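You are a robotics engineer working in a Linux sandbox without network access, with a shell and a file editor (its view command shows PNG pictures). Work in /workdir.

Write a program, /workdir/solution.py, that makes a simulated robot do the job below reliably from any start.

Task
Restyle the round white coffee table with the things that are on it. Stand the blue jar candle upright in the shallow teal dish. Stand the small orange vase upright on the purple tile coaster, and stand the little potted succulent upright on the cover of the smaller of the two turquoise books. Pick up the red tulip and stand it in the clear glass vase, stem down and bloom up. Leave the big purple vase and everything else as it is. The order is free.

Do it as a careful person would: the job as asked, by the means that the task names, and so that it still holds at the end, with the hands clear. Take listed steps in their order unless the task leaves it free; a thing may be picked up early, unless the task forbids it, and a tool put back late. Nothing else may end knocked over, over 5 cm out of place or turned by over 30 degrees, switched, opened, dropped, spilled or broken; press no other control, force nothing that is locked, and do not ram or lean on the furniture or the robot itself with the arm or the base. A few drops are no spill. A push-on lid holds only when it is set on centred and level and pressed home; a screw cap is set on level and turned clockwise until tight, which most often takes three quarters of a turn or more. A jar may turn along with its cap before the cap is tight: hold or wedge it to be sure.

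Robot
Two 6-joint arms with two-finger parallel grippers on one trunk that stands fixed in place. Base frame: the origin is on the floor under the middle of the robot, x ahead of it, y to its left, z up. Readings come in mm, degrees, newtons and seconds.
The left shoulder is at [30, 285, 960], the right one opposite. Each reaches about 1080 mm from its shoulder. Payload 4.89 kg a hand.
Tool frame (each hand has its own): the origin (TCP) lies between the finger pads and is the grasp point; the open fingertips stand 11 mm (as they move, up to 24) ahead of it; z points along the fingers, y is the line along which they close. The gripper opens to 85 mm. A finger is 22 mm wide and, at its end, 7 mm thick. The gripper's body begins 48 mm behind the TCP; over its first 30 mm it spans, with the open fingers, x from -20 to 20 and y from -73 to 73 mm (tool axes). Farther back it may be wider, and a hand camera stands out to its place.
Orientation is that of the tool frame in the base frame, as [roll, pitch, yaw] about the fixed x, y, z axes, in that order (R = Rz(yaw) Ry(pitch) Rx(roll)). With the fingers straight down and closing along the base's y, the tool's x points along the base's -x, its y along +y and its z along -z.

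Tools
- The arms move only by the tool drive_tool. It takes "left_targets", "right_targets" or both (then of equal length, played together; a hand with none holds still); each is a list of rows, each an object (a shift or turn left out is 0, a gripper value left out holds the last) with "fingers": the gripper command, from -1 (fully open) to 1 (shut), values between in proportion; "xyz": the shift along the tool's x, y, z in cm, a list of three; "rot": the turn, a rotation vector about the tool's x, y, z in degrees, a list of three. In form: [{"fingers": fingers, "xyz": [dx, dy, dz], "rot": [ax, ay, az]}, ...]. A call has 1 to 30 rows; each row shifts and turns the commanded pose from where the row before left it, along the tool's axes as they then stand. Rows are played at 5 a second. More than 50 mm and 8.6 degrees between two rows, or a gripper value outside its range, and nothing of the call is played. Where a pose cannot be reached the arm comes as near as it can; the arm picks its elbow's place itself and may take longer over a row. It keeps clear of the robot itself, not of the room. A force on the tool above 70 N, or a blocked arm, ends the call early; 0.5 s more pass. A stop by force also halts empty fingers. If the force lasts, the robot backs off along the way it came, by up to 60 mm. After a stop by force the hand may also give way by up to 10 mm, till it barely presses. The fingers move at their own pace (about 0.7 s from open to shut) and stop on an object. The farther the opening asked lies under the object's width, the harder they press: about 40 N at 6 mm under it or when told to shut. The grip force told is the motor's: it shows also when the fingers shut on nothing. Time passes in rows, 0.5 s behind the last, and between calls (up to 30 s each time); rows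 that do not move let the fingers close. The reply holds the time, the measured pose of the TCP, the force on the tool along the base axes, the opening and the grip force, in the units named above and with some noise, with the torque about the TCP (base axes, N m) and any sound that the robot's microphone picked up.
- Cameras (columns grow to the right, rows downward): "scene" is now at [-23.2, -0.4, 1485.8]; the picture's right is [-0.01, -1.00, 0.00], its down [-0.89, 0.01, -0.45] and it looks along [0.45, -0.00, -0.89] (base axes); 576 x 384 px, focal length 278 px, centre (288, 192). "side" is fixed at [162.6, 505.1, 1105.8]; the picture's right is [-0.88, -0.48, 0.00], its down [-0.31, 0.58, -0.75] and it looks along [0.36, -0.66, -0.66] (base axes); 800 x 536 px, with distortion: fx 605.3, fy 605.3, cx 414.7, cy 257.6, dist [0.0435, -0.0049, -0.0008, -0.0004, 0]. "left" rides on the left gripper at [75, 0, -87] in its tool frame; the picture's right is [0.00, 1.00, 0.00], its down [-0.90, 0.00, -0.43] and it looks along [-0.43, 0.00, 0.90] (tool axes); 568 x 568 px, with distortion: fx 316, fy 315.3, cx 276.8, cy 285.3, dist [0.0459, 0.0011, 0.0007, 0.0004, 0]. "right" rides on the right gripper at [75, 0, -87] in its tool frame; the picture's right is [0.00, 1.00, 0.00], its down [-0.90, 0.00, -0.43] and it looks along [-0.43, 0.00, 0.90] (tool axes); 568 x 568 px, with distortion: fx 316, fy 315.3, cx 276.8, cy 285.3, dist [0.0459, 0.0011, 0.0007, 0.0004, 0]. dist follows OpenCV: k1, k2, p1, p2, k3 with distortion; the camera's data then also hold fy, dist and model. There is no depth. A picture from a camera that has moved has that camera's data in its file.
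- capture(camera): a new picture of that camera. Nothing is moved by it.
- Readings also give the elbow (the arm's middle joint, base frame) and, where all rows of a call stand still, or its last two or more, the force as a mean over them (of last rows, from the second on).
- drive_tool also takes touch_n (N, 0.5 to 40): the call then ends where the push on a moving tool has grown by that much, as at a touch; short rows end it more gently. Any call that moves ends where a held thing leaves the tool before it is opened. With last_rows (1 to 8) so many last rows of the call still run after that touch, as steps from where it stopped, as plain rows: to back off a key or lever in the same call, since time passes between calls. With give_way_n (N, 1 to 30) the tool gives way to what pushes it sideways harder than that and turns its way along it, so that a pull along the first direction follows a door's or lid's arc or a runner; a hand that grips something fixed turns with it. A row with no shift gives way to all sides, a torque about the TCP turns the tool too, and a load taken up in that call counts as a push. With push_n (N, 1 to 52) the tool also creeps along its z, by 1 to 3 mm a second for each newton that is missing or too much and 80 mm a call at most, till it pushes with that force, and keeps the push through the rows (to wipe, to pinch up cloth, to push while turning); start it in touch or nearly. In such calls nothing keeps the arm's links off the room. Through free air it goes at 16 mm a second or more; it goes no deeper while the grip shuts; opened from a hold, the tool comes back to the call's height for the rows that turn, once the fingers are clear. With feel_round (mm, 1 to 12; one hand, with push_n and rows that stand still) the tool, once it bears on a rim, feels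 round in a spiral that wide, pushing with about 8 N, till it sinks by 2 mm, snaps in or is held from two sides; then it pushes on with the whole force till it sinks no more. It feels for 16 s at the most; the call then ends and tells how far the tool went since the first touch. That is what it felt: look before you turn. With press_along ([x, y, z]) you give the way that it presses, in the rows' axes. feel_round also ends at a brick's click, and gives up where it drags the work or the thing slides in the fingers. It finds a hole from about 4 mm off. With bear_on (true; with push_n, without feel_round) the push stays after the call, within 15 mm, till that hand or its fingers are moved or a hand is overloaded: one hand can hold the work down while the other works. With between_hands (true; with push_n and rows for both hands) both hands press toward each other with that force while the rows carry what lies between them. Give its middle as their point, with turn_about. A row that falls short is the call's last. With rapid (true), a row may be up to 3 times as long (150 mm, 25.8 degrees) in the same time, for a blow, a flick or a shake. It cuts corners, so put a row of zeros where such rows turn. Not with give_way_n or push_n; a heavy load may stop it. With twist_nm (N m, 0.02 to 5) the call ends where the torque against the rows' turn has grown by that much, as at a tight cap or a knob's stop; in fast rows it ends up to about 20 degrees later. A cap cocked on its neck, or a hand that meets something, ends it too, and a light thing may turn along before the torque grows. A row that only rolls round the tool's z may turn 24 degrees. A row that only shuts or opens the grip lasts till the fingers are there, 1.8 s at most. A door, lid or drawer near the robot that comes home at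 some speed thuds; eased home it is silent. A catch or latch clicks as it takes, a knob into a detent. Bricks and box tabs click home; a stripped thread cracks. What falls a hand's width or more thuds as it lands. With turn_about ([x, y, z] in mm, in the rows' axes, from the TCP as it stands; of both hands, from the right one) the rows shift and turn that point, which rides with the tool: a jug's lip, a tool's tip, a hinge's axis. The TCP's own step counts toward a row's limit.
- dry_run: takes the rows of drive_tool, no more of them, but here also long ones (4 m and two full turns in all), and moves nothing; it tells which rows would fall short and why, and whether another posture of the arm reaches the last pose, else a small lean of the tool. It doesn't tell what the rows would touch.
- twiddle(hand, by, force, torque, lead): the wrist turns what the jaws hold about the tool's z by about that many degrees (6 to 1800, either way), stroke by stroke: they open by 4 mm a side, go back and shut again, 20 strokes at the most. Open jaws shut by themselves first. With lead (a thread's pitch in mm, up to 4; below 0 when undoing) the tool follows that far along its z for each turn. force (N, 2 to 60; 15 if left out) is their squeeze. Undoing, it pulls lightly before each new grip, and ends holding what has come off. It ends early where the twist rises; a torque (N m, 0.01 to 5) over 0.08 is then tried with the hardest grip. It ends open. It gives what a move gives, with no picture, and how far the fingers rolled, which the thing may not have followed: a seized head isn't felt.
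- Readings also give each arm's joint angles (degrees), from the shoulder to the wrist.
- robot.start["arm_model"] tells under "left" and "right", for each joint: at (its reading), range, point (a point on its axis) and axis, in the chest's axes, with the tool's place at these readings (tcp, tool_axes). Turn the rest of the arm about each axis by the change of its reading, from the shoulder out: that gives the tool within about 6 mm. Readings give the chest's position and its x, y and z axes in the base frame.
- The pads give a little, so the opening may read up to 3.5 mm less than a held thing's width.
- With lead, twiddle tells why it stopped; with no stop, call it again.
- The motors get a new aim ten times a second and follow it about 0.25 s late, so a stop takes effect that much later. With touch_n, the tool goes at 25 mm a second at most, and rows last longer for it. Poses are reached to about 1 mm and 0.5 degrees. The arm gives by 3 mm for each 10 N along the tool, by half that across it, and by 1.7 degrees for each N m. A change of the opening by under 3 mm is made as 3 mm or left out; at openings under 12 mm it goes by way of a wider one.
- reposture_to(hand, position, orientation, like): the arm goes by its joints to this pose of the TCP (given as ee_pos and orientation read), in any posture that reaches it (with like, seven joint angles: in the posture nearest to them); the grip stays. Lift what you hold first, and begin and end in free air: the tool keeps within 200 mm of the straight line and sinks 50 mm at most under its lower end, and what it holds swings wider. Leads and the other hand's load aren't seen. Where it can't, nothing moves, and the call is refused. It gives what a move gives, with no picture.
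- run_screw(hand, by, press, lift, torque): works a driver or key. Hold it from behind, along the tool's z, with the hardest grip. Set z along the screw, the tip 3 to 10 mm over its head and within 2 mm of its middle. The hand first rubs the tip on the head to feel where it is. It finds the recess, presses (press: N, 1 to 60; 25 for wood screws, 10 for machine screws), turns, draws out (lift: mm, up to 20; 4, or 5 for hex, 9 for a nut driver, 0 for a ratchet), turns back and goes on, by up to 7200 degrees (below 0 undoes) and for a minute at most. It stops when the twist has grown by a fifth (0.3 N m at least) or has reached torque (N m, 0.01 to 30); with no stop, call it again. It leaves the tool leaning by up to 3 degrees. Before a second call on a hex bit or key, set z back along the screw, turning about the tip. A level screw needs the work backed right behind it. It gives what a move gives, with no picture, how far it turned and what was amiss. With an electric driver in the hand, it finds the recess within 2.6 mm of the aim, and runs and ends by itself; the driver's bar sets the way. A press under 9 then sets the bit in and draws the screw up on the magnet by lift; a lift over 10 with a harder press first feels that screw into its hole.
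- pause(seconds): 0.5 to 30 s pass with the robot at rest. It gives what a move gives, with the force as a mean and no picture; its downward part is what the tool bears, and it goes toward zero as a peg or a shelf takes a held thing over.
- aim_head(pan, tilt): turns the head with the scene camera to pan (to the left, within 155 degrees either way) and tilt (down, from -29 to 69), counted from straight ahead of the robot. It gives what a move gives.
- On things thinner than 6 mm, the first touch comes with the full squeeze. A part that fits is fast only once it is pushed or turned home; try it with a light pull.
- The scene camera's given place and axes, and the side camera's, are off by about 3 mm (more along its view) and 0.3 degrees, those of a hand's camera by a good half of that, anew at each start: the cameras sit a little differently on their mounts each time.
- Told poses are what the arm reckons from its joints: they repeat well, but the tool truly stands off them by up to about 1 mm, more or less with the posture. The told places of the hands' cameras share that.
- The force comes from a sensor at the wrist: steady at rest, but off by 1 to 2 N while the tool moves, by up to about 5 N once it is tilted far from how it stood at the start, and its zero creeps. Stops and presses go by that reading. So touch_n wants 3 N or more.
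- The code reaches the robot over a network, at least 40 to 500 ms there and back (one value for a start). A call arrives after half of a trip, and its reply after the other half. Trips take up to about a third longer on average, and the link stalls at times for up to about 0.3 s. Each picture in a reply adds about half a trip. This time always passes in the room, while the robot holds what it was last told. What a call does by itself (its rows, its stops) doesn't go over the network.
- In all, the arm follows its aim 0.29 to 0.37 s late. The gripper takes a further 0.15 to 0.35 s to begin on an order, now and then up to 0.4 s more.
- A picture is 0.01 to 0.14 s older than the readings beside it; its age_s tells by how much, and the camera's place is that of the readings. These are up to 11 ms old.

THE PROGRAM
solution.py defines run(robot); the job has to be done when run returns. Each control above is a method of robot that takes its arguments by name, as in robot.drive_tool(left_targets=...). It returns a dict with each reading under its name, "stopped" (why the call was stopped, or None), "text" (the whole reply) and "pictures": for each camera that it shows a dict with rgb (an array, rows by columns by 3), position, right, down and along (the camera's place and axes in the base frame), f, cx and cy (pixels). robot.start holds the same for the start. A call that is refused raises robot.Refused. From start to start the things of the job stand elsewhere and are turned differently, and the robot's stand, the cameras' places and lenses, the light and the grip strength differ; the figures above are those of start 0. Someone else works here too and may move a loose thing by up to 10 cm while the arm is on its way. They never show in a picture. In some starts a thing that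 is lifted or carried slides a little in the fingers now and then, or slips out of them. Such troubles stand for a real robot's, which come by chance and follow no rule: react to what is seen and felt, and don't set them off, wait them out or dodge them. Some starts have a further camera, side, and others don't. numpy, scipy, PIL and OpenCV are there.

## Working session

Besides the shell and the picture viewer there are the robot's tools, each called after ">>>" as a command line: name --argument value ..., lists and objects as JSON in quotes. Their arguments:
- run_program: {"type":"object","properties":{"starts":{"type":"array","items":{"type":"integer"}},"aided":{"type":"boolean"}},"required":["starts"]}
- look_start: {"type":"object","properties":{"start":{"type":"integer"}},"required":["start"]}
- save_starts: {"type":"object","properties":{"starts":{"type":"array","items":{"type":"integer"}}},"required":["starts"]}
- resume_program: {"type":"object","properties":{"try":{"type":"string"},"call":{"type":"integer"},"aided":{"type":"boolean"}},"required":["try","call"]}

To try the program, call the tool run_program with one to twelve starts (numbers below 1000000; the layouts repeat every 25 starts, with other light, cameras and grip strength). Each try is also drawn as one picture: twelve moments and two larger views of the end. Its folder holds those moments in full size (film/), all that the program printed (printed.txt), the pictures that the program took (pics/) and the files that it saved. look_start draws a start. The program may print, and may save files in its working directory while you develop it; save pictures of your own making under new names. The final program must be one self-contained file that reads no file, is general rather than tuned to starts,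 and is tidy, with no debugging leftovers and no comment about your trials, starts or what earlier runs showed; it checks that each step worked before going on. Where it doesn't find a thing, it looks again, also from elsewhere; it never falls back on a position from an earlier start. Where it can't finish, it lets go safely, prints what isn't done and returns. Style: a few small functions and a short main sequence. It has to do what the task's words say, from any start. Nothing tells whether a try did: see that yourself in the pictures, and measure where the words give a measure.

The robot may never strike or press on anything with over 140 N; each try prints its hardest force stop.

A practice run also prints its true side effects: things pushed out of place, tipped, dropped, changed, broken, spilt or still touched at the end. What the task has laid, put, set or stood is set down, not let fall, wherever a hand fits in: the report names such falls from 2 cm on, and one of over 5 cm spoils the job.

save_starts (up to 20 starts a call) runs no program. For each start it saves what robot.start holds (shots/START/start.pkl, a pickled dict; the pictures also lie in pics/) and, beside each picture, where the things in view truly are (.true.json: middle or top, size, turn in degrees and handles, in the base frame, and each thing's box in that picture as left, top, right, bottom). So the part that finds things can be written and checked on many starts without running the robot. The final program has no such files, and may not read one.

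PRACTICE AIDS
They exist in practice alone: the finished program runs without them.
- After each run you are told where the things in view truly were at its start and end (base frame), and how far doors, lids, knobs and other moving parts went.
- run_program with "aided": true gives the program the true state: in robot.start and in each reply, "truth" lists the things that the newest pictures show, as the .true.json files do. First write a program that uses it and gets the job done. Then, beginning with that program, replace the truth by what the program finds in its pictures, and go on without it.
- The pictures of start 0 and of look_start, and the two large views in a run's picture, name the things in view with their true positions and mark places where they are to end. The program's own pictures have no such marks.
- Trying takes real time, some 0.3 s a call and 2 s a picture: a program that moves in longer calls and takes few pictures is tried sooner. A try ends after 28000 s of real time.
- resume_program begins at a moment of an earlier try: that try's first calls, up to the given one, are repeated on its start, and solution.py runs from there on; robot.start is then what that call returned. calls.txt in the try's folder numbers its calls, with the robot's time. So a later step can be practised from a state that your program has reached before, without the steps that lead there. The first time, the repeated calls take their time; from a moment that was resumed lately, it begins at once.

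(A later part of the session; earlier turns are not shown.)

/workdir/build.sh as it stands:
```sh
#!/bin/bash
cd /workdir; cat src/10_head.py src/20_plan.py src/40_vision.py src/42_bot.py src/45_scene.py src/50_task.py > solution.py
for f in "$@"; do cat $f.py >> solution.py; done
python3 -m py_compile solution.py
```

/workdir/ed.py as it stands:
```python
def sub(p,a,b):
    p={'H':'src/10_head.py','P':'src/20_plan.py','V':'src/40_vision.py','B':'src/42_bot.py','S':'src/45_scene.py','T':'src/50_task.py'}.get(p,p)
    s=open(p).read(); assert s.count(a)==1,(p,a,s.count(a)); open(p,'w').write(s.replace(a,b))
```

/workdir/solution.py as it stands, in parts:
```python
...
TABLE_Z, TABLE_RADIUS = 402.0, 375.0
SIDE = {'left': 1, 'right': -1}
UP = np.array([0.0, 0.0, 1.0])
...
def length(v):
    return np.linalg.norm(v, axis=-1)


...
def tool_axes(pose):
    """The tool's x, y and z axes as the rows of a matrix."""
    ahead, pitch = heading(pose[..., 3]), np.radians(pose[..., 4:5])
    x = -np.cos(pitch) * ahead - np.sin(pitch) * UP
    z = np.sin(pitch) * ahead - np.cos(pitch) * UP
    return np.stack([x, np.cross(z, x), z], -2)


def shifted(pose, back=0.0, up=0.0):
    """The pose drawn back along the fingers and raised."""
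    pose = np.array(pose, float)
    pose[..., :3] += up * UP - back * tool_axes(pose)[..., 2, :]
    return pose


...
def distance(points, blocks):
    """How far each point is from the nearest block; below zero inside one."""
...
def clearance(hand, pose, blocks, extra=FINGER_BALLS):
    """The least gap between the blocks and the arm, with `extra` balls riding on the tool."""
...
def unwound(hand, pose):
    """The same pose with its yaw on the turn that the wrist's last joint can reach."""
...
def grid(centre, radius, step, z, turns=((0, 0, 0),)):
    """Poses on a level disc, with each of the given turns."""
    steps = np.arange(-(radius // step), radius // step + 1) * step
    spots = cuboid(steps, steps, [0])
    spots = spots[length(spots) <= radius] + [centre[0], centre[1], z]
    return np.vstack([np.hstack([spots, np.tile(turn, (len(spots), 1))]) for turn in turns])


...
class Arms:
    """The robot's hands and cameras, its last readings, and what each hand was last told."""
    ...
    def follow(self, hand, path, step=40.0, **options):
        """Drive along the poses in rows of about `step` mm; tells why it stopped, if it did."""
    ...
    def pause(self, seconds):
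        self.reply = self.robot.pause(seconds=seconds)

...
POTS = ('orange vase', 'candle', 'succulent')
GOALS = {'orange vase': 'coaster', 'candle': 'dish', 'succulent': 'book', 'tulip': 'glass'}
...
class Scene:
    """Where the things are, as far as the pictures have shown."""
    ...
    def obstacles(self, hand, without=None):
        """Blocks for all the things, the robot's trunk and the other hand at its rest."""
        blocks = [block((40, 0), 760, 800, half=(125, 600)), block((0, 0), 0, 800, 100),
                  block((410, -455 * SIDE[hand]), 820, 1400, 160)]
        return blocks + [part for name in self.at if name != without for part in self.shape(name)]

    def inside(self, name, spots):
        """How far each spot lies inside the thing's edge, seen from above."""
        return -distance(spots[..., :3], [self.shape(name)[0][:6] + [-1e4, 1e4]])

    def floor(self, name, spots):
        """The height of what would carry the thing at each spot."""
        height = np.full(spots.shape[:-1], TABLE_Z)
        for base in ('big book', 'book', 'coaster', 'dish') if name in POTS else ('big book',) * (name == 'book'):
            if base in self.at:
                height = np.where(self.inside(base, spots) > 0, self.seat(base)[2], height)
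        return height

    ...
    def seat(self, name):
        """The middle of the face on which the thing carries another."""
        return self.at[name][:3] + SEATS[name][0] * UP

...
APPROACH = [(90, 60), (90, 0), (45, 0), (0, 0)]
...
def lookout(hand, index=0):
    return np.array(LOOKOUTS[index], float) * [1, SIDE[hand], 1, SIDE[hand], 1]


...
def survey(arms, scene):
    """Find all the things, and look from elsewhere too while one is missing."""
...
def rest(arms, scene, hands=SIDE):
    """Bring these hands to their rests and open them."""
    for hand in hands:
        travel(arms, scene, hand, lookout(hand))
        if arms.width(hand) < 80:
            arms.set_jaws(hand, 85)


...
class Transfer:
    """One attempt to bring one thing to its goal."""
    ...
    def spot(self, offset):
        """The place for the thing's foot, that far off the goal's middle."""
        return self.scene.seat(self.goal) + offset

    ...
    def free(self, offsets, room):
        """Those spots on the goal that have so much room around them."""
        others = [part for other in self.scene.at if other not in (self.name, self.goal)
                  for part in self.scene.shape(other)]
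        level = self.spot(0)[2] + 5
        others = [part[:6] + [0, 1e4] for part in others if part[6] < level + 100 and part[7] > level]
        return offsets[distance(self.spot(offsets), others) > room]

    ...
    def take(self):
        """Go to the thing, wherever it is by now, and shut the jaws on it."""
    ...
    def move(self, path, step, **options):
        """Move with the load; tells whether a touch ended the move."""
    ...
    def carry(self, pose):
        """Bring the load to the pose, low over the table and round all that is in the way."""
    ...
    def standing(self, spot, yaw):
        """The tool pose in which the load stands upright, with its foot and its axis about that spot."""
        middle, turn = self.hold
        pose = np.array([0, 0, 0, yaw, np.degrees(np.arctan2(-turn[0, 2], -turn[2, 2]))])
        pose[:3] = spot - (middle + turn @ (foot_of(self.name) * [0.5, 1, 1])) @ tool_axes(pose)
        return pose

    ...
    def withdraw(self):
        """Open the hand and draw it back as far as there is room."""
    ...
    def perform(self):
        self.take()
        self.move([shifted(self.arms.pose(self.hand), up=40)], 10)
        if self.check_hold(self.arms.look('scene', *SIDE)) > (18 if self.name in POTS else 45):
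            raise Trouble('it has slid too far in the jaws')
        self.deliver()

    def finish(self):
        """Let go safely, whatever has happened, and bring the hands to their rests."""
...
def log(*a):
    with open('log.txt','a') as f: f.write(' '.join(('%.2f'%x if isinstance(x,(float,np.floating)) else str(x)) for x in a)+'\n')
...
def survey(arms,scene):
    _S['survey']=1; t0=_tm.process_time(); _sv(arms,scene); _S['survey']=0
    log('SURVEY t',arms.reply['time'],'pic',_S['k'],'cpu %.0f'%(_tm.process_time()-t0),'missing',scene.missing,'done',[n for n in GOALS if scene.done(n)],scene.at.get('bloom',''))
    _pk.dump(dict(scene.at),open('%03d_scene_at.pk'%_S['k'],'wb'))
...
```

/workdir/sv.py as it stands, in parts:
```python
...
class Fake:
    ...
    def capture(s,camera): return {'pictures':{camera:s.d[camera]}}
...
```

View /workdir/runs/015_start50/film.png

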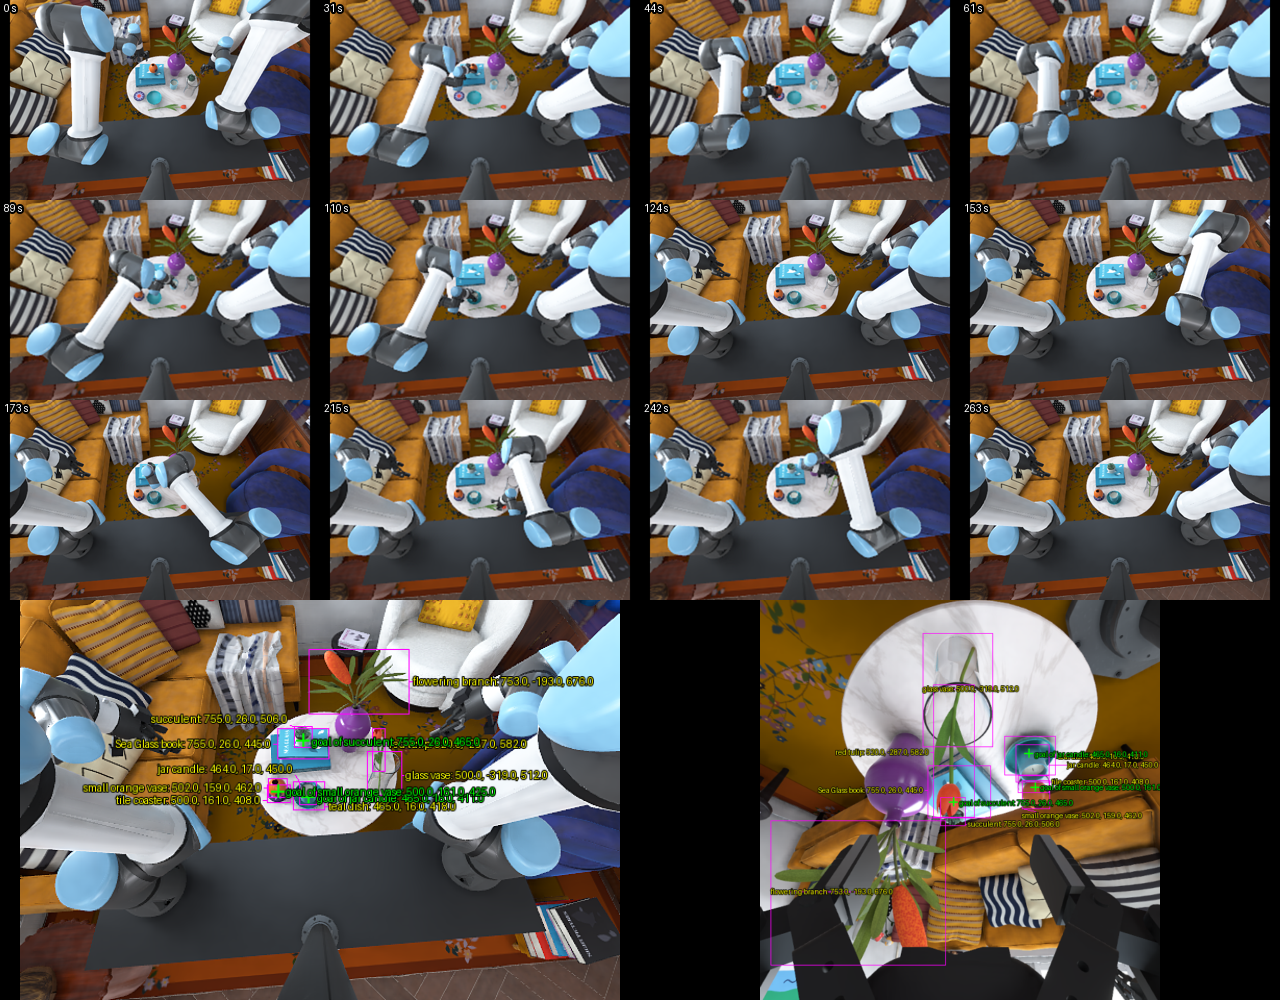

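```bash
cd /workdir && python3 - <<'E'
from ed import sub
sub('S',"""            results.append((score + 0.05, score, pose))""","""            results.append((score + 0.05, pose))""")
sub('S',"""                results.append((score - 0.04 * (lying and name in POTS), score, pose))
            _, score, pose = max(results, key=lambda result: result[0])""","""                results.append((score - 0.04 * (lying and name in POTS), pose))
            score, pose = max(results, key=lambda result: result[0])""")
E
cat > tip.py <<'E'
# practice only: lay things on their sides first, then run the job
_run2=_run
def _run(robot):
    arms,scene=Arms(robot),Scene()
    for hand in SIDE: arms.follow(hand,[lookout(hand)])
    survey(arms,scene); seed=int(abs(scene.at['candle'][:2]).sum()*10); rng=np.random.default_rng(seed)
    name=TIP[seed%len(TIP)]
    t=Transfer(arms,scene,name,0); t.take(); t.move([shifted(arms.pose(t.hand),up=40)],10)
    t.goal='table'; offs=t.free(grid((0,0),TABLE_RADIUS-100,20,0)[:,:3],62); B=scene.obstacles(t.hand,name); best=None
    for o in offs:
        for yaw in rng.uniform(-180,180,6):
            p=unwound(t.hand,t.standing(t.spot(o),yaw)); p[4]-=70*np.sign(p[4]+.1)
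            p[:3]=t.spot(o)+62*UP-t.hold[0]@tool_axes(p)
            c=min(min(clearance(t.hand,shifted(p,*a),B) for a in APPROACH),15)+rng.normal()*2-.01*length(t.spot(o)-scene.seat(GOALS[name]))
            if best is None or c>best[0]: best=c,p
    log('TIP',name,best); t.carry(best[1]); t.withdraw(); scene.at.pop(name); rest(arms,scene); arms.pause(3)
    robot.start=dict(arms.reply); robot.start['pictures']={h:robot.capture(camera=h)['pictures'][h] for h in SIDE}
    for n in list(GOALS):
        if n!=name and (n,name)!=('orange vase','succulent'): ONLY.append(n)
    _run2(robot)
ONLY=[]
_done=Scene.done
Scene.done=lambda s,n: n in ONLY or _done(s,n)
E
./build.sh dev tip; echo "TIP=['candle','orange vase','succulent']" >> solution.py
```

```text
(no output)
```

>>> run_program --starts '[52,53,54,57,61,63]' --aided true

```text
start 52: the program ran to its end; ended at 126 s after 48 calls; force stops 0; side effects: vase orange tipped; picture: runs/016_start52/film.png
truly, at the start (base frame, mm): jar candle middle [571.0, 4.0, 444.0], turned 56.0 degrees; teal dish middle [565.0, 141.0, 418.0], turned -90.0 degrees; small orange vase middle [850.0, 131.0, 502.0], turned -90.0 degrees; tile coaster middle [616.0, 315.0, 408.0], turned -106.0 degrees; succulent middle [730.0, -234.0, 454.0], turned -90.0 degrees; Sea Glass book middle [855.0, 151.0, 445.0], turned -94.0 degrees; red tulip middle [456.0, 26.0, 421.0], turned -90.0 degrees; glass vase top [612.0, -204.0, 414.0], turned -2.0 degrees; flowering branch middle [853.0, -68.0, 676.0], turned -90.0 degrees; glass vase middle [612.0, -204.0, 512.0], turned -2.0 degrees; purple vase middle [850.0, -90.0, 540.0], turned -90.0 degrees; Coastal Houses book middle [820.0, 171.0, 419.0], turned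 -88.0 degrees
truly, at the end (base frame, mm): jar candle middle [571.0, 4.0, 444.0], turned 56.0 degrees; teal dish middle [565.0, 141.0, 418.0], turned -90.0 degrees; small orange vase middle [697.0, -97.0, 447.0], turned 47.0 degrees; tile coaster middle [616.0, 315.0, 408.0], turned -106.0 degrees; succulent middle [730.0, -234.0, 454.0], turned -90.0 degrees; Sea Glass book middle [855.0, 151.0, 445.0], turned -94.0 degrees; red tulip middle [456.0, 26.0, 421.0], turned -90.0 degrees

start 53: the program ran to its end; ended at 143 s after 62 calls; force stops 0; side effects: vase orange tipped; picture: runs/016_start53/film.png
truly, at the start (base frame, mm): jar candle middle [522.0, 1.0, 444.0], turned -114.0 degrees; teal dish middle [515.0, 146.0, 418.0], turned -90.0 degrees; small orange vase middle [800.0, 136.0, 502.0], turned -90.0 degrees; tile coaster middle [556.0, 309.0, 408.0], turned -15.0 degrees; succulent middle [680.0, -229.0, 454.0], turned -90.0 degrees; Sea Glass book middle [805.0, 156.0, 445.0], turned -94.0 degrees; red tulip middle [406.0, 31.0, 421.0], turned -90.0 degrees; glass vase top [549.0, -168.0, 414.0], turned 89.0 degrees; flowering branch middle [803.0, -63.0, 676.0], turned -90.0 degrees; glass vase middle [549.0, -168.0, 512.0], turned 89.0 degrees; purple vase middle [800.0, -85.0, 540.0], turned -90.0 degrees; Coastal Houses book middle [770.0, 176.0, 419.0], turned -88.0 degrees
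truly, at the end (base frame, mm): jar candle middle [522.0, 1.0, 444.0], turned -114.0 degrees; teal dish middle [515.0, 146.0, 418.0], turned -90.0 degrees; small orange vase middle [620.0, -42.0, 446.0], turned 37.0 degrees; tile coaster middle [556.0, 309.0, 408.0], turned -15.0 degrees; succulent middle [680.0, -229.0, 454.0], turned -90.0 degrees; Sea Glass book middle [805.0, 156.0, 445.0], turned -94.0 degrees; red tulip middle [406.0, 31.0, 421.0], turned -90.0 degrees

start 54: the program crashed; ended at 6 s after 5 calls; force stops 0; side effects: none; picture: runs/016_start54/film.png
truly, at the start (base frame, mm): jar candle middle [642.0, -93.0, 444.0], turned 83.0 degrees; teal dish middle [633.0, 122.0, 418.0], turned -174.0 degrees; small orange vase middle [883.0, 95.0, 502.0], turned -90.0 degrees; tile coaster middle [638.0, 275.0, 408.0], turned 99.0 degrees; succulent middle [763.0, -270.0, 454.0], turned -90.0 degrees; Sea Glass book middle [888.0, 115.0, 445.0], turned -94.0 degrees; red tulip middle [489.0, -10.0, 421.0], turned -90.0 degrees; glass vase middle [633.0, -230.0, 512.0], turned -90.0 degrees; Coastal Houses book middle [853.0, 135.0, 419.0], turned -88.0 degrees; flowering branch middle [886.0, -104.0, 676.0], turned -90.0 degrees; purple vase middle [883.0, -126.0, 540.0], turned -90.0 degrees
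truly, at the end (base frame, mm): jar candle middle [642.0, -93.0, 444.0], turned 83.0 degrees; teal dish middle [633.0, 122.0, 418.0], turned -174.0 degrees; small orange vase middle [883.0, 95.0, 502.0], turned -90.0 degrees; tile coaster middle [638.0, 275.0, 408.0], turned 99.0 degrees; succulent middle [763.0, -270.0, 454.0], turned -90.0 degrees; Sea Glass book middle [888.0, 115.0, 445.0], turned -94.0 degrees; red tulip middle [489.0, -10.0, 421.0], turned -90.0 degrees
Traceback (most recent call last):
  File "solution.py", line 1078, in run
    try: _run(_R(robot))
         ~~~~^^^^^^^^^^^
  File "solution.py", line 1088, in _run
    t=Transfer(arms,scene,name,0); t.take(); t.move([shifted(arms.pose(t.hand),up=40)],10)
                                   ~~~~~~^^
  File "solution.py", line 851, in take
    self.choose()
    ~~~~~~~~~~~^^
  File "solution.py", line 1068, in _c
    def _c(self): _ch(self); log('CHOOSE',self.name,self.goal,self.hand,self.grip,self.offset,self.pick,self.place)
                  ~~~^^^^^^
  File "solution.py", line 792, in choose
    raise Trouble('there is no room to take it or to set it down')
<run_path>.Trouble: there is no room to take it or to set it down

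start 57: the program crashed; ended at 6 s after 5 calls; force stops 0; side effects: none; picture: runs/016_start57/film.png
truly, at the start (base frame, mm): jar candle middle [582.0, -50.0, 444.0], turned 77.0 degrees; teal dish middle [613.0, 99.0, 418.0], turned 178.0 degrees; small orange vase middle [859.0, 95.0, 502.0], turned -90.0 degrees; tile coaster middle [628.0, 277.0, 408.0], turned 77.0 degrees; succulent middle [739.0, -270.0, 454.0], turned -90.0 degrees; Sea Glass book middle [864.0, 115.0, 445.0], turned -94.0 degrees; red tulip middle [465.0, -10.0, 421.0], turned -90.0 degrees; glass vase middle [616.0, -185.0, 512.0], turned -165.0 degrees; flowering branch middle [862.0, -104.0, 676.0], turned -90.0 degrees; purple vase middle [859.0, -126.0, 540.0], turned -90.0 degrees; Coastal Houses book middle [829.0, 135.0, 419.0], turned -88.0 degrees
truly, at the end (base frame, mm): jar candle middle [582.0, -50.0, 444.0], turned 77.0 degrees; teal dish middle [613.0, 99.0, 418.0], turned 178.0 degrees; small orange vase middle [859.0, 95.0, 502.0], turned -90.0 degrees; tile coaster middle [628.0, 277.0, 408.0], turned 77.0 degrees; succulent middle [739.0, -270.0, 454.0], turned -90.0 degrees; Sea Glass book middle [864.0, 115.0, 445.0], turned -94.0 degrees; red tulip middle [465.0, -10.0, 421.0], turned -90.0 degrees
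Traceback (most recent call last):
  File "solution.py", line 1078, in run
    try: _run(_R(robot))
         ~~~~^^^^^^^^^^^
  File "solution.py", line 1088, in _run
    t=Transfer(arms,scene,name,0); t.take(); t.move([shifted(arms.pose(t.hand),up=40)],10)
                                   ~~~~~~^^
  File "solution.py", line 851, in take
    self.choose()
    ~~~~~~~~~~~^^
  File "solution.py", line 1068, in _c
    def _c(self): _ch(self); log('CHOOSE',self.name,self.goal,self.hand,self.grip,self.offset,self.pick,self.place)
                  ~~~^^^^^^
  File "solution.py", line 792, in choose
    raise Trouble('there is no room to take it or to set it down')
<run_path>.Trouble: there is no room to take it or to set it down

start 61: the program ran to its end; ended at 117 s after 48 calls; force stops 0; side effects: vase orange tipped; picture: runs/016_start61/film.png
truly, at the start (base frame, mm): jar candle middle [686.0, -31.0, 444.0], turned 68.0 degrees; teal dish middle [568.0, 155.0, 418.0], turned -90.0 degrees; small orange vase middle [853.0, 145.0, 502.0], turned -90.0 degrees; tile coaster middle [581.0, 326.0, 408.0], turned -177.0 degrees; succulent middle [733.0, -220.0, 454.0], turned -90.0 degrees; Sea Glass book middle [858.0, 165.0, 445.0], turned -94.0 degrees; red tulip middle [459.0, 40.0, 421.0], turned -90.0 degrees; glass vase top [603.0, -180.0, 414.0], turned -90.0 degrees; flowering branch middle [856.0, -54.0, 676.0], turned -90.0 degrees; glass vase middle [603.0, -180.0, 512.0], turned -90.0 degrees; purple vase middle [853.0, -76.0, 540.0], turned -90.0 degrees; Coastal Houses book middle [823.0, 185.0, 419.0], turned -88.0 degrees
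truly, at the end (base frame, mm): jar candle middle [686.0, -31.0, 444.0], turned 68.0 degrees; teal dish middle [568.0, 155.0, 418.0], turned -90.0 degrees; small orange vase middle [559.0, -57.0, 446.0], turned 75.0 degrees; tile coaster middle [581.0, 326.0, 408.0], turned -177.0 degrees; succulent middle [733.0, -220.0, 454.0], turned -90.0 degrees; Sea Glass book middle [858.0, 165.0, 445.0], turned -94.0 degrees; red tulip middle [459.0, 40.0, 421.0], turned -90.0 degrees

start 63: the program ran to its end; ended at 121 s after 64 calls; force stops 0; side effects: none; picture: runs/016_start63/film.png
truly, at the start (base frame, mm): jar candle middle [527.0, -27.0, 444.0], turned 75.0 degrees; teal dish middle [515.0, 143.0, 418.0], turned -90.0 degrees; small orange vase middle [800.0, 133.0, 502.0], turned -90.0 degrees; tile coaster middle [528.0, 305.0, 408.0], turned -70.0 degrees; succulent middle [680.0, -232.0, 454.0], turned -90.0 degrees; Sea Glass book middle [805.0, 153.0, 445.0], turned -94.0 degrees; red tulip middle [390.0, 54.0, 421.0], turned -89.0 degrees; glass vase top [541.0, -175.0, 414.0], turned 91.0 degrees; glass vase middle [541.0, -175.0, 512.0], turned 91.0 degrees; flowering branch middle [803.0, -66.0, 676.0], turned -90.0 degrees; purple vase middle [800.0, -88.0, 540.0], turned -90.0 degrees; Coastal Houses book middle [770.0, 173.0, 419.0], turned -88.0 degrees
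truly, at the end (base frame, mm): jar candle middle [514.0, 145.0, 450.0], turned -85.0 degrees; teal dish middle [515.0, 146.0, 418.0], turned -89.0 degrees; small orange vase middle [800.0, 133.0, 502.0], turned -90.0 degrees; tile coaster middle [528.0, 305.0, 408.0], turned -70.0 degrees; succulent middle [680.0, -232.0, 454.0], turned -90.0 degrees; Sea Glass book middle [805.0, 153.0, 445.0], turned -94.0 degrees; red tulip middle [390.0, 54.0, 421.0], turned -89.0 degrees
```

```bash
cd /workdir && for s in 52 53 61 63; do echo == $s; awk '/^TIP/,0' runs/016_start$s/log.txt | grep -v '^  #' | cut -c1-175 | head -14; done
```

```text
== 52
TIP orange vase (np.float64(12.152937019746316), array([695.5, -97.2, 464.9, 131.7, -25.2]))
    fit orange vase [8, 9, 10] [697.  -95.1 444.  -86.    0.    2.1] 0.68 err [-0.   1.9 -3. ] tilt 63  LYING
SURVEY t 66.90 pic 10 cpu 12 missing [] done ['candle', 'succulent', 'tulip'] 
PRINT Trouble: there is no room to take it or to set it down
    fit orange vase [11, 12, 13] [696.9 -95.  444.  -86.    0.    2. ] 0.68 err [-0.1  2.  -3. ] tilt 63  LYING
SURVEY t 66.90 pic 13 cpu 8 missing [] done ['candle', 'succulent', 'tulip'] 
PRINT Trouble: there is no room to take it or to set it down
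    fit orange vase [14, 15, 16] [697.  -95.1 444.  -86.    0.    2.2] 0.68 err [-0.   1.9 -3. ] tilt 63  LYING
SURVEY t 66.90 pic 16 cpu 7 missing [] done ['candle', 'succulent', 'tulip'] 
PRINT Trouble: there is no room to take it or to set it down
    fit orange vase [17, 18, 19] [697.  -95.1 444.  -86.    0.    2. ] 0.68 err [ 0.   1.9 -3. ] tilt 63  LYING
SURVEY t 66.90 pic 19 cpu 8 missing [] done ['candle', 'succulent', 'tulip'] 
PRINT Trouble: there is no room to take it or to set it down
    fit orange vase [20, 21, 22] [696.9 -95.1 444.  -86.    0.    1.9] 0.68 err [-0.1  1.9 -3. ] tilt 63  LYING
== 53
TIP orange vase (np.float64(13.289229488776163), array([629.2, -48.3, 465.1, 120.8, -25.2]))
SURVEY t 60.90 pic 10 cpu 12 missing [] done ['candle', 'succulent', 'tulip'] 
CHOOSE orange vase coaster left (4, -35, -3, 47) [0. 0. 0.] [624.8 -42.5 449.  140.  -35. ] [555.3 309.7 461.  130.  -35. ]
    fit orange vase [11] [630.4 -52.6 450.    0.    0.    0. ] 0.49 err [ 3.4 -5.6  4. ] tilt 65  
    fit orange vase [12] [629.2 -50.9 450.    0.    0.    0. ] 0.55 err [ 2.2 -3.9  4. ] tilt 65  
    fit orange vase [13] [630.2 -51.7 450.    0.    0.    0. ] 0.52 err [ 3.2 -4.7  4. ] tilt 65  
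    fit orange vase [14, 15, 16] [620.  -42.  444.  -86.    0.   28.5] 0.59 err [-0. -0. -2.] tilt 65  LYING
PRINT Trouble: there is no room to take it or to set it down
    fit orange vase [17, 18, 19] [622.1 -42.  444.  -86.    0.   20. ] 0.61 err [ 2.1 -0.  -2. ] tilt 65  LYING
SURVEY t 111.70 pic 19 cpu 7 missing [] done ['candle', 'succulent', 'tulip'] 
PRINT Trouble: there is no room to take it or to set it down
    fit orange vase [20, 21, 22] [621.1 -42.9 444.  -86.    0.   12.8] 0.61 err [ 1.1 -0.9 -2. ] tilt 65  LYING
SURVEY t 111.70 pic 22 cpu 7 missing [] done ['candle', 'succulent', 'tulip'] 
PRINT Trouble: there is no room to take it or to set it down
== 61
TIP orange vase (np.float64(14.20169065526472), array([560.1, -59. , 467. ,  45.5, -35. ]))
    fit orange vase [8, 9, 10] [559.9 -61.1 444.  -86.    0.  298. ] 0.68 err [ 0.9 -4.1 -2. ] tilt 65  LYING
SURVEY t 63.60 pic 10 cpu 11 missing [] done ['candle', 'succulent', 'tulip'] 
PRINT Trouble: there is no room to take it or to set it down
    fit orange vase [11, 12, 13] [559.8 -60.9 444.  -86.    0.  298.2] 0.69 err [ 0.8 -3.9 -2. ] tilt 65  LYING
SURVEY t 63.60 pic 13 cpu 7 missing [] done ['candle', 'succulent', 'tulip'] 
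PRINT Trouble: there is no room to take it or to set it down
    fit orange vase [14, 15, 16] [559.8 -60.9 444.  -86.    0.  298.3] 0.68 err [ 0.8 -3.9 -2. ] tilt 65  LYING
SURVEY t 63.60 pic 16 cpu 7 missing [] done ['candle', 'succulent', 'tulip'] 
PRINT Trouble: there is no room to take it or to set it down
    fit orange vase [17, 18, 19] [559.8 -60.9 444.  -86.    0.  298.2] 0.68 err [ 0.8 -3.9 -2. ] tilt 65  LYING
SURVEY t 63.60 pic 19 cpu 7 missing [] done ['candle', 'succulent', 'tulip'] 
PRINT Trouble: there is no room to take it or to set it down
    fit orange vase [20, 21, 22] [559.8 -60.9 444.  -86.    0.  298. ] 0.68 err [ 0.8 -3.9 -2. ] tilt 65  LYING
== 63
TIP candle (np.float64(18.019854787611592), array([533.8,  19.1, 468.8,  62. , -40.2]))
    fit candle [8, 9, 10] [548.3  25.5 439.  -88.    0.  327.6] 0.49 err [-0.7  1.5  0. ] tilt 89  LYING
SURVEY t 62.90 pic 10 cpu 11 missing [] done ['orange vase', 'succulent', 'tulip'] 
CHOOSE candle dish left (4, 30, 0, 56) [0. 0. 0.] [555.5  36.9 439.5  57.6 -58. ] [513.7 145.8 464.   60.   30. ]
    fit candle [11] [548.5  24.9 439.  -88.    0.  327.8] 0.53 err [-0.5  0.9  0. ] tilt 89  LYING
    fit candle [12] [548.4  24.5 439.  -88.    0.  327.8] 0.50 err [-0.6  0.5  0. ] tilt 89  LYING
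    fit candle [13] [548.3  24.6 439.  -88.    0.  327.8] 0.57 err [-0.7  0.6  0. ] tilt 89  LYING
    hold candle [15, 16, 17] slid 1.77 [548.   22.9 478.7 -88.3  -0.1 -32.1] 0.54 err [-1.  -1.1 -0.3] tilt 89
    hold candle [18, 19, 20] slid 0.00 [513.4 146.2 511.5  -0.1  -0.2 -29.9] 0.35 err [-0.6 -0.8 -1.5] tilt 1
    fit dish [18, 19, 20] [513.  143.7 417.5   0.    0.    0. ] 0.74 err [-2.  -2.3 -0.5] tilt 0  
    hold candle [21, 22, 23] slid 0.00 [513.1 144.  450.7  -0.1  -0.3 -29.9] 0.15 err [-0.9 -1.  -1.3] tilt 2
    fit dish [21, 22, 23] [513.3 144.8 417.5   0.    0.    0. ] 0.42 err [-1.7 -1.2 -0.5] tilt 0  
SURVEY t 120.40 pic 26 cpu 7 missing [] done ['orange vase', 'candle', 'succulent', 'tulip'] 
PRINT All four things stand in their places.
```

```bash
cd /workdir && python3 - <<'E'
from ed import sub
sub('S',"'orange vase': ([-86], 42)","'orange vase': ([-64], 44)")
E
cat > tip.py <<'E'
# practice only: let a thing fall tilted somewhere on its way, then run the job
_run2=_run
def _run(robot):
    arms,scene=Arms(robot),Scene()
    for hand in SIDE: arms.follow(hand,[lookout(hand)])
    survey(arms,scene); seed=int(abs(scene.at['candle'][:2]).sum()*10); rng=np.random.default_rng(seed)
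    name=TIP[seed%len(TIP)]
    if name=='succulent':
        t=Transfer(arms,scene,'orange vase',0); t.perform(); t.finish()
    t=Transfer(arms,scene,name,0); t.take(); t.move([shifted(arms.pose(t.hand),up=40)],10)
    a,b=scene.at[name][:3].copy(),scene.seat(GOALS[name]); w=a+(b-a)*rng.uniform(.3,.9)
    B=scene.obstacles(t.hand,name); best=None
    for o in grid(w,90,15,0)[:,:3]:
        o[2]=max(scene.floor(name,o+np.array([[0,0,0],[40,0,0],[-40,0,0],[0,40,0],[0,-40,0]])).max(),0); o[2]+=22*(scene.inside('dish',o)>-45)
        for yaw in rng.uniform(-180,180,10):
            p=unwound(t.hand,t.standing(o,yaw)); p[4]-=70*np.sign(p[4]+.1)
            p[:3]=o+62*UP-t.hold[0]@tool_axes(p)
            c=min(min(clearance(t.hand,shifted(p,*a),B) for a in APPROACH),distance(o+62*UP,B)-45,10)+rng.normal()-.02*length(o[:2]-w[:2])
            if best is None or c>best[0]: best=c,p
    log('TIP',name,*best); t.carry(best[1]); t.withdraw(); scene.at.pop(name); rest(arms,scene); arms.pause(3)
    robot.start=dict(arms.reply); robot.start['pictures']={h:robot.capture(camera=h)['pictures'][h] for h in SIDE}
    ONLY.extend(n for n in GOALS if n!=name)
    _find=Scene.find
    def f(s,n,v,anywhere=False):
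        if n=='coaster' and not s.at.get(n,np.zeros(1)).any(): s.at[n]=scene.at[n]
        return _find(s,n,v,anywhere)
    Scene.find=f
    _run2(robot)
ONLY=[]
_done=Scene.done
Scene.done=lambda s,n: n in ONLY or _done(s,n)
TRIES=3
E
./build.sh dev tip; echo "TIP=['orange vase','succulent']" >> solution.py
```

```text
(no output)
```

>>> run_program --starts '[52,53,54,57,61,64,65,67]' --aided true

```text
start 52: the program ran to its end; ended at 145 s after 72 calls; force stops 0; side effects: none; picture: runs/017_start52/film.png
truly, at the start (base frame, mm): jar candle middle [571.0, 4.0, 444.0], turned 56.0 degrees; teal dish middle [565.0, 141.0, 418.0], turned -90.0 degrees; small orange vase middle [850.0, 131.0, 502.0], turned -90.0 degrees; tile coaster middle [616.0, 315.0, 408.0], turned -106.0 degrees; succulent middle [730.0, -234.0, 454.0], turned -90.0 degrees; Sea Glass book middle [855.0, 151.0, 445.0], turned -94.0 degrees; red tulip middle [456.0, 26.0, 421.0], turned -90.0 degrees; glass vase top [612.0, -204.0, 414.0], turned -2.0 degrees; flowering branch middle [853.0, -68.0, 676.0], turned -90.0 degrees; glass vase middle [612.0, -204.0, 512.0], turned -2.0 degrees; purple vase middle [850.0, -90.0, 540.0], turned -90.0 degrees; Coastal Houses book middle [820.0, 171.0, 419.0], turned -88.0 degrees
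truly, at the end (base frame, mm): jar candle middle [571.0, 4.0, 444.0], turned 56.0 degrees; teal dish middle [565.0, 141.0, 418.0], turned -90.0 degrees; small orange vase middle [615.0, 316.0, 462.0], turned -72.0 degrees; tile coaster middle [616.0, 315.0, 408.0], turned -106.0 degrees; succulent middle [730.0, -234.0, 454.0], turned -90.0 degrees; Sea Glass book middle [855.0, 151.0, 445.0], turned -94.0 degrees; red tulip middle [456.0, 26.0, 421.0], turned -90.0 degrees

start 53: the program ran to its end; ended at 199 s after 115 calls; force stops 0; side effects: vase orange tipped; picture: runs/017_start53/film.png
truly, at the start (base frame, mm): jar candle middle [522.0, 1.0, 444.0], turned -114.0 degrees; teal dish middle [515.0, 146.0, 418.0], turned -90.0 degrees; small orange vase middle [800.0, 136.0, 502.0], turned -90.0 degrees; tile coaster middle [556.0, 309.0, 408.0], turned -15.0 degrees; succulent middle [680.0, -229.0, 454.0], turned -90.0 degrees; Sea Glass book middle [805.0, 156.0, 445.0], turned -94.0 degrees; red tulip middle [406.0, 31.0, 421.0], turned -90.0 degrees; glass vase top [549.0, -168.0, 414.0], turned 89.0 degrees; flowering branch middle [803.0, -63.0, 676.0], turned -90.0 degrees; glass vase middle [549.0, -168.0, 512.0], turned 89.0 degrees; purple vase middle [800.0, -85.0, 540.0], turned -90.0 degrees; Coastal Houses book middle [770.0, 176.0, 419.0], turned -88.0 degrees
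truly, at the end (base frame, mm): jar candle middle [522.0, 1.0, 444.0], turned -114.0 degrees; teal dish middle [515.0, 146.0, 418.0], turned -90.0 degrees; small orange vase middle [674.0, 238.0, 477.0], turned 30.0 degrees; tile coaster middle [556.0, 309.0, 408.0], turned -15.0 degrees; succulent middle [680.0, -229.0, 454.0], turned -90.0 degrees; Sea Glass book middle [805.0, 156.0, 445.0], turned -94.0 degrees; red tulip middle [406.0, 31.0, 421.0], turned -90.0 degrees

start 54: the program ran to its end; ended at 151 s after 77 calls; force stops 0; side effects: succulent tipped; succulent was dropped, not set down; succulent was let fall 6 cm into its place; picture: runs/017_start54/film.png
truly, at the start (base frame, mm): jar candle middle [642.0, -93.0, 444.0], turned 83.0 degrees; teal dish middle [633.0, 122.0, 418.0], turned -174.0 degrees; small orange vase middle [883.0, 95.0, 502.0], turned -90.0 degrees; tile coaster middle [638.0, 275.0, 408.0], turned 99.0 degrees; succulent middle [763.0, -270.0, 454.0], turned -90.0 degrees; Sea Glass book middle [888.0, 115.0, 445.0], turned -94.0 degrees; red tulip middle [489.0, -10.0, 421.0], turned -90.0 degrees; glass vase middle [633.0, -230.0, 512.0], turned -90.0 degrees; Coastal Houses book middle [853.0, 135.0, 419.0], turned -88.0 degrees; flowering branch middle [886.0, -104.0, 676.0], turned -90.0 degrees; purple vase middle [883.0, -126.0, 540.0], turned -90.0 degrees
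truly, at the end (base frame, mm): jar candle middle [641.0, -95.0, 444.0], turned 81.0 degrees; teal dish middle [633.0, 122.0, 418.0], turned -174.0 degrees; small orange vase middle [636.0, 271.0, 462.0], turned -143.0 degrees; tile coaster middle [638.0, 275.0, 408.0], turned 99.0 degrees; succulent middle [700.0, -35.0, 446.0], turned -149.0 degrees; Sea Glass book middle [888.0, 115.0, 445.0], turned -94.0 degrees; red tulip middle [489.0, -10.0, 421.0], turned -90.0 degrees

start 57: the program ran to its end; ended at 123 s after 63 calls; force stops 0; side effects: none; picture: runs/017_start57/film.png
truly, at the start (base frame, mm): jar candle middle [582.0, -50.0, 444.0], turned 77.0 degrees; teal dish middle [613.0, 99.0, 418.0], turned 178.0 degrees; small orange vase middle [859.0, 95.0, 502.0], turned -90.0 degrees; tile coaster middle [628.0, 277.0, 408.0], turned 77.0 degrees; succulent middle [739.0, -270.0, 454.0], turned -90.0 degrees; Sea Glass book middle [864.0, 115.0, 445.0], turned -94.0 degrees; red tulip middle [465.0, -10.0, 421.0], turned -90.0 degrees; glass vase middle [616.0, -185.0, 512.0], turned -165.0 degrees; flowering branch middle [862.0, -104.0, 676.0], turned -90.0 degrees; purple vase middle [859.0, -126.0, 540.0], turned -90.0 degrees; Coastal Houses book middle [829.0, 135.0, 419.0], turned -88.0 degrees
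truly, at the end (base frame, mm): jar candle middle [582.0, -50.0, 444.0], turned 77.0 degrees; teal dish middle [612.0, 97.0, 418.0], turned 178.0 degrees; small orange vase middle [627.0, 265.0, 462.0], turned -39.0 degrees; tile coaster middle [627.0, 280.0, 408.0], turned 76.0 degrees; succulent middle [739.0, -270.0, 454.0], turned -90.0 degrees; Sea Glass book middle [864.0, 115.0, 445.0], turned -94.0 degrees; red tulip middle [465.0, -10.0, 421.0], turned -90.0 degrees

start 61: the program ran to its end; ended at 94 s after 39 calls; force stops 0; side effects: vase orange tipped; picture: runs/017_start61/film.png
truly, at the start (base frame, mm): jar candle middle [686.0, -31.0, 444.0], turned 68.0 degrees; teal dish middle [568.0, 155.0, 418.0], turned -90.0 degrees; small orange vase middle [853.0, 145.0, 502.0], turned -90.0 degrees; tile coaster middle [581.0, 326.0, 408.0], turned -177.0 degrees; succulent middle [733.0, -220.0, 454.0], turned -90.0 degrees; Sea Glass book middle [858.0, 165.0, 445.0], turned -94.0 degrees; red tulip middle [459.0, 40.0, 421.0], turned -90.0 degrees; glass vase top [603.0, -180.0, 414.0], turned -90.0 degrees; flowering branch middle [856.0, -54.0, 676.0], turned -90.0 degrees; glass vase middle [603.0, -180.0, 512.0], turned -90.0 degrees; purple vase middle [853.0, -76.0, 540.0], turned -90.0 degrees; Coastal Houses book middle [823.0, 185.0, 419.0], turned -88.0 degrees
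truly, at the end (base frame, mm): jar candle middle [686.0, -31.0, 444.0], turned 68.0 degrees; teal dish middle [568.0, 155.0, 418.0], turned -90.0 degrees; small orange vase middle [663.0, 266.0, 444.0], turned -15.0 degrees; tile coaster middle [581.0, 326.0, 408.0], turned -177.0 degrees; succulent middle [733.0, -220.0, 454.0], turned -90.0 degrees; Sea Glass book middle [858.0, 165.0, 445.0], turned -94.0 degrees; red tulip middle [459.0, 40.0, 421.0], turned -90.0 degrees

start 64: the program ran to its end; ended at 221 s after 103 calls; force stops 0; side effects: none; picture: runs/017_start64/film.png
truly, at the start (base frame, mm): jar candle middle [606.0, -26.0, 444.0], turned -143.0 degrees; teal dish middle [565.0, 122.0, 418.0], turned -90.0 degrees; small orange vase middle [850.0, 112.0, 502.0], turned -90.0 degrees; tile coaster middle [600.0, 267.0, 408.0], turned -90.0 degrees; succulent middle [730.0, -253.0, 454.0], turned -90.0 degrees; Sea Glass book middle [855.0, 132.0, 445.0], turned -94.0 degrees; red tulip middle [456.0, 7.0, 421.0], turned -90.0 degrees; glass vase middle [606.0, -168.0, 512.0], turned -162.0 degrees; purple vase middle [850.0, -109.0, 540.0], turned -90.0 degrees; flowering branch middle [853.0, -87.0, 676.0], turned -90.0 degrees; Coastal Houses book middle [820.0, 152.0, 419.0], turned -88.0 degrees
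truly, at the end (base frame, mm): jar candle middle [606.0, -26.0, 444.0], turned -143.0 degrees; teal dish middle [565.0, 122.0, 418.0], turned -90.0 degrees; small orange vase middle [602.0, 264.0, 462.0], turned -117.0 degrees; tile coaster middle [600.0, 267.0, 408.0], turned -90.0 degrees; succulent middle [858.0, 142.0, 506.0], turned 103.0 degrees; Sea Glass book middle [855.0, 132.0, 445.0], turned -94.0 degrees; red tulip middle [456.0, 7.0, 421.0], turned -90.0 degrees

start 65: the program ran to its end; ended at 140 s after 69 calls; force stops 0; side effects: succulent tipped; succulent was dropped, not set down; succulent was let fall 7 cm into its place; picture: runs/017_start65/film.png
truly, at the start (base frame, mm): jar candle middle [560.0, -39.0, 444.0], turned 124.0 degrees; teal dish middle [515.0, 119.0, 418.0], turned -90.0 degrees; small orange vase middle [800.0, 109.0, 502.0], turned -90.0 degrees; tile coaster middle [546.0, 284.0, 408.0], turned 72.0 degrees; succulent middle [680.0, -256.0, 454.0], turned -90.0 degrees; Sea Glass book middle [805.0, 129.0, 445.0], turned -94.0 degrees; red tulip middle [406.0, 4.0, 421.0], turned -90.0 degrees; glass vase top [560.0, -216.0, 414.0], turned 94.0 degrees; glass vase middle [560.0, -216.0, 512.0], turned 94.0 degrees; flowering branch middle [803.0, -90.0, 676.0], turned -90.0 degrees; Coastal Houses book middle [770.0, 149.0, 419.0], turned -88.0 degrees; purple vase middle [800.0, -112.0, 540.0], turned -90.0 degrees
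truly, at the end (base frame, mm): jar candle middle [560.0, -39.0, 444.0], turned 124.0 degrees; teal dish middle [515.0, 119.0, 418.0], turned -90.0 degrees; small orange vase middle [550.0, 284.0, 462.0], turned -60.0 degrees; tile coaster middle [546.0, 284.0, 408.0], turned 72.0 degrees; succulent middle [597.0, -112.0, 446.0], turned -154.0 degrees; Sea Glass book middle [805.0, 129.0, 445.0], turned -94.0 degrees; red tulip middle [406.0, 4.0, 421.0], turned -90.0 degrees

start 67: the program ran to its end; ended at 119 s after 63 calls; force stops 0; side effects: none; picture: runs/017_start67/film.png
truly, at the start (base frame, mm): jar candle middle [608.0, -177.0, 444.0], turned 175.0 degrees; teal dish middle [565.0, 27.0, 418.0], turned -90.0 degrees; small orange vase middle [850.0, 17.0, 502.0], turned -90.0 degrees; tile coaster middle [615.0, 199.0, 408.0], turned -52.0 degrees; succulent middle [730.0, -348.0, 454.0], turned -90.0 degrees; Sea Glass book middle [855.0, 37.0, 445.0], turned -94.0 degrees; red tulip middle [456.0, -88.0, 421.0], turned -90.0 degrees; glass vase middle [600.0, -308.0, 512.0], turned -90.0 degrees; purple vase middle [850.0, -204.0, 540.0], turned -90.0 degrees; flowering branch middle [853.0, -182.0, 676.0], turned -90.0 degrees; Coastal Houses book middle [820.0, 57.0, 419.0], turned -88.0 degrees
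truly, at the end (base frame, mm): jar candle middle [608.0, -177.0, 444.0], turned 175.0 degrees; teal dish middle [565.0, 27.0, 418.0], turned -90.0 degrees; small orange vase middle [617.0, 199.0, 462.0], turned -64.0 degrees; tile coaster middle [615.0, 199.0, 408.0], turned -52.0 degrees; succulent middle [730.0, -348.0, 454.0], turned -90.0 degrees; Sea Glass book middle [855.0, 37.0, 445.0], turned -94.0 degrees; red tulip middle [456.0, -88.0, 421.0], turned -90.0 degrees; glass vase middle [600.0, -308.0, 512.0], turned -90.0 degrees
```

```bash
cd /workdir; for s in 52 53 54 57 61 64 65 67; do echo == $s; awk '/^TIP/,0' runs/017_start$s/log.txt | grep -v '^  #' | grep -v 'fit coaster\|fit book\|^END' | sed 's/  */ /g; s/missing \[\] done.*//' | cut -c1-150 | awk '{k=$1 $2 $NF; if (k==p1||k==p2||k==p3) n++; else print; p3=p2;p2=p1;p1=k}' | head -14; done
```

```text
== 52
TIP orange vase 12.61 [734.7 270.4 517.4 29.5 -25. ]
 fit orange vase [13, 14, 15] [732.6 277.4 480. -64. 0. 300.6] 0.69 err [-1.4 2.4 -1. ] tilt 63 LYING
SURVEY t 80.10 pic 15 cpu 11 
CHOOSE orange vase coaster left (8, 45, 2, 46) [0. 0. 0.] [730.3 276.1 480.9 30.6 -19. ] [614.3 315.1 460. 30. 45. ]
 hold orange vase [20, 21, 22] slid 5.22 [732.5 273.8 524.2 -64.2 0.3 -54.3] 0.55 err [-3.5 -2.2 4.2] tilt 65
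 hold orange vase [23, 24, 25] slid 0.00 [616.7 317. 522. 0.2 -0.1 -60.1] 0.44 err [-5.3 -3. -1. ] tilt 3
SURVEY t 143.10 pic 31 cpu 7 
PRINT All four things stand in their places.
== 53
TIP orange vase 11.95 [667.9 227.7 499.7 126. -25.1]
 fit big book [8, 9, 10] [797.9 166.5 419. 0. 0. 85.4] 0.32 err [27.9 -9.5 0. ] tilt 0 BIG 
 fit orange vase [8, 9, 10] [677.4 217.7 450. 0. 0. 0. ] 0.47 err [ 18.4 -25.3 -28. ] tilt 87 BIG 
SURVEY t 66.10 pic 10 cpu 12 
CHOOSE orange vase coaster left (6, 35, 3, 47) [0. 0. 0.] [674.4 217.7 449. -0. 35. ] [554.5 306.6 461. 10. 35. ]
CHOOSE orange vase coaster left (6, 35, 3, 47) [0. 0. 0.] [666.2 256.8 449. -0. 35. ] [554.5 306.6 461. 10. 35. ]
PRINT Trouble: the jaws could not be brought round it
 fit big book [25, 26, 27] [799.1 167.4 419. 0. 0. 85.5] 0.36 err [29.1 -8.6 0. ] tilt 0 BIG 
SURVEY t 112.50 pic 27 cpu 8 
CHOOSE orange vase coaster left (6, 35, 3, 47) [0. 0. 0.] [675.5 221.8 449. -0. 35. ] [555.6 306.7 461. 10. 35. ]
CHOOSE orange vase coaster left (6, 35, 3, 47) [0. 0. 0.] [680.1 267.3 449. 0. 35. ] [555.6 306.7 461. 10. 35. ]
CHOOSE orange vase coaster left (6, 35, 3, 47) [0. 0. 0.] [677.1 262.5 449. 0. 35. ] [555.6 306.7 461. 10. 35. ]
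 fit orange vase [39] [659.8 245.6 484. 0. 0. 0. ] 0.51 err [-1.2 -2.4 7. ] tilt 87 
PRINT Trouble: the jaws could not be brought round it
== 54
TIP succulent 8.38 [759.3 1.2 517.5 173. -24.9]
 fit succulent [25, 26, 27] [700.8 -30.5 446. -79. 0. 39.5] 0.51 err [0.8 4.5 0. ] tilt 79 LYING
SURVEY t 120.60 pic 27 cpu 12 
PRINT Trouble: there is no room to take it or to set it down
SURVEY t 120.60 pic 30 cpu 7 
SURVEY t 120.60 pic 36 cpu 8 
PRINT Not done: succulent
== 57
TIP orange vase 12.21 [693.6 216.2 499.4 23. -24.9]
SURVEY t 64.60 pic 10 cpu 12 
CHOOSE orange vase coaster left (4, -35, -3, 47) [0. 0. 0.] [673.1 191.6 449. 20. -35. ] [631.1 277.4 461. 20. -35. ]
 fit orange vase [11] [670.6 193.3 450. 0. 0. 0. ] 0.58 err [-0.4 1.3 -4. ] tilt 16 
 hold orange vase [15, 16, 17] slid 5.57 [666.9 193.2 493.8 -0.1 0.1 -0.3] 0.63 err [-0.1 0.2 0.8] tilt 10
SURVEY t 122.10 pic 26 cpu 8 
PRINT All four things stand in their places.
== 61
TIP orange vase 11.84 [ 695.3 263.8 501.4 -121.5 -34.8]
 fit orange vase [8, 9, 10] [663.2 264.8 446. -64. 0. 153.4] 0.68 err [ 0.2 -1.2 2. ] tilt 87 LYING
SURVEY t 64.30 pic 10 cpu 12 
PRINT Trouble: there is no room to take it or to set it down
SURVEY t 64.30 pic 13 cpu 7 
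SURVEY t 64.30 pic 19 cpu 8 
PRINT Not done: orange vase
== 64
TIP succulent 9.97 [751.5 55.5 517.9 141.6 -35. ]
 fit succulent [21, 22, 23] [703.1 76.6 480. -79. 0. 58.1] 0.54 err [-4.9 5.6 3. ] tilt 95 LYING
SURVEY t 127.20 pic 23 cpu 12 
CHOOSE succulent book left (6, -60, 0, 50) [0. 0. 0.] [705.2 75.3 479.5 -31.9 19. ] [856.8 135.3 504. 90. -60. ]
CHOOSE succulent book left (6, -60, 0, 50) [0. 0. 0.] [705. 72.6 479.5 -33.1 19. ] [856.8 135.3 504. 90. -60. ]
 hold succulent [34, 35, 36] slid 4.48 [703.2 71.9 515.8 -78.8 0.1 41.6] 0.40 err [-2.8 2.9 -0.2] tilt 90
 hold succulent [37, 38, 39] slid 0.00 [857.7 135. 566.7 0.4 -0.1 179.8] 0.40 err [-0.3 -2. 4.7] tilt 12
 hold succulent [40, 41, 42] slid 0.00 [858.6 134.5 516.3 0.2 0.4 179.8] 0.36 err [-0.4 -2.5 4.3] tilt 11
SURVEY t 219.10 pic 45 cpu 7 
PRINT All four things stand in their places.
== 65
TIP succulent 9.74 [683.3 24.1 515.8 119.4 -25. ]
 fit succulent [21, 22, 23] [ 595.1 -110. 446. -79. 0. 136.5] 0.51 err [-1.9 2. 0. ] tilt 79 LYING
SURVEY t 110.50 pic 23 cpu 12 
PRINT Trouble: there is no room to take it or to set it down
SURVEY t 110.50 pic 26 cpu 8 
PRINT Not done: succulent
== 67
TIP orange vase 12.31 [630.7 203.7 477.1 -15.2 -24.9]
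 fit orange vase [8, 9, 10] [630.6 203.3 458. -64. 0. 251.8] 0.68 err [-0.4 3.3 0. ] tilt 65 LYING
SURVEY t 61.30 pic 10 cpu 12 
CHOOSE orange vase coaster left (8, 45, 2, 46) [0. 0. 0.] [628.1 204.1 458.9 -18.2 -19. ] [616.8 197.4 460. 10. 45. ]
 hold orange vase [15, 16, 17] slid 3.69 [ 629.1 202.2 500.9 -64. 0. -106.6] 0.63 err [-1.9 1.2 2.9] tilt 65
 hold orange vase [18, 19, 20] slid 0.00 [618.3 198.3 522.1 -0.1 -0.3 -79.9] 0.51 err [-3.7 -0.7 -0.9] tilt 2
SURVEY t 118.20 pic 26 cpu 8 
PRINT All four things stand in their places.
```

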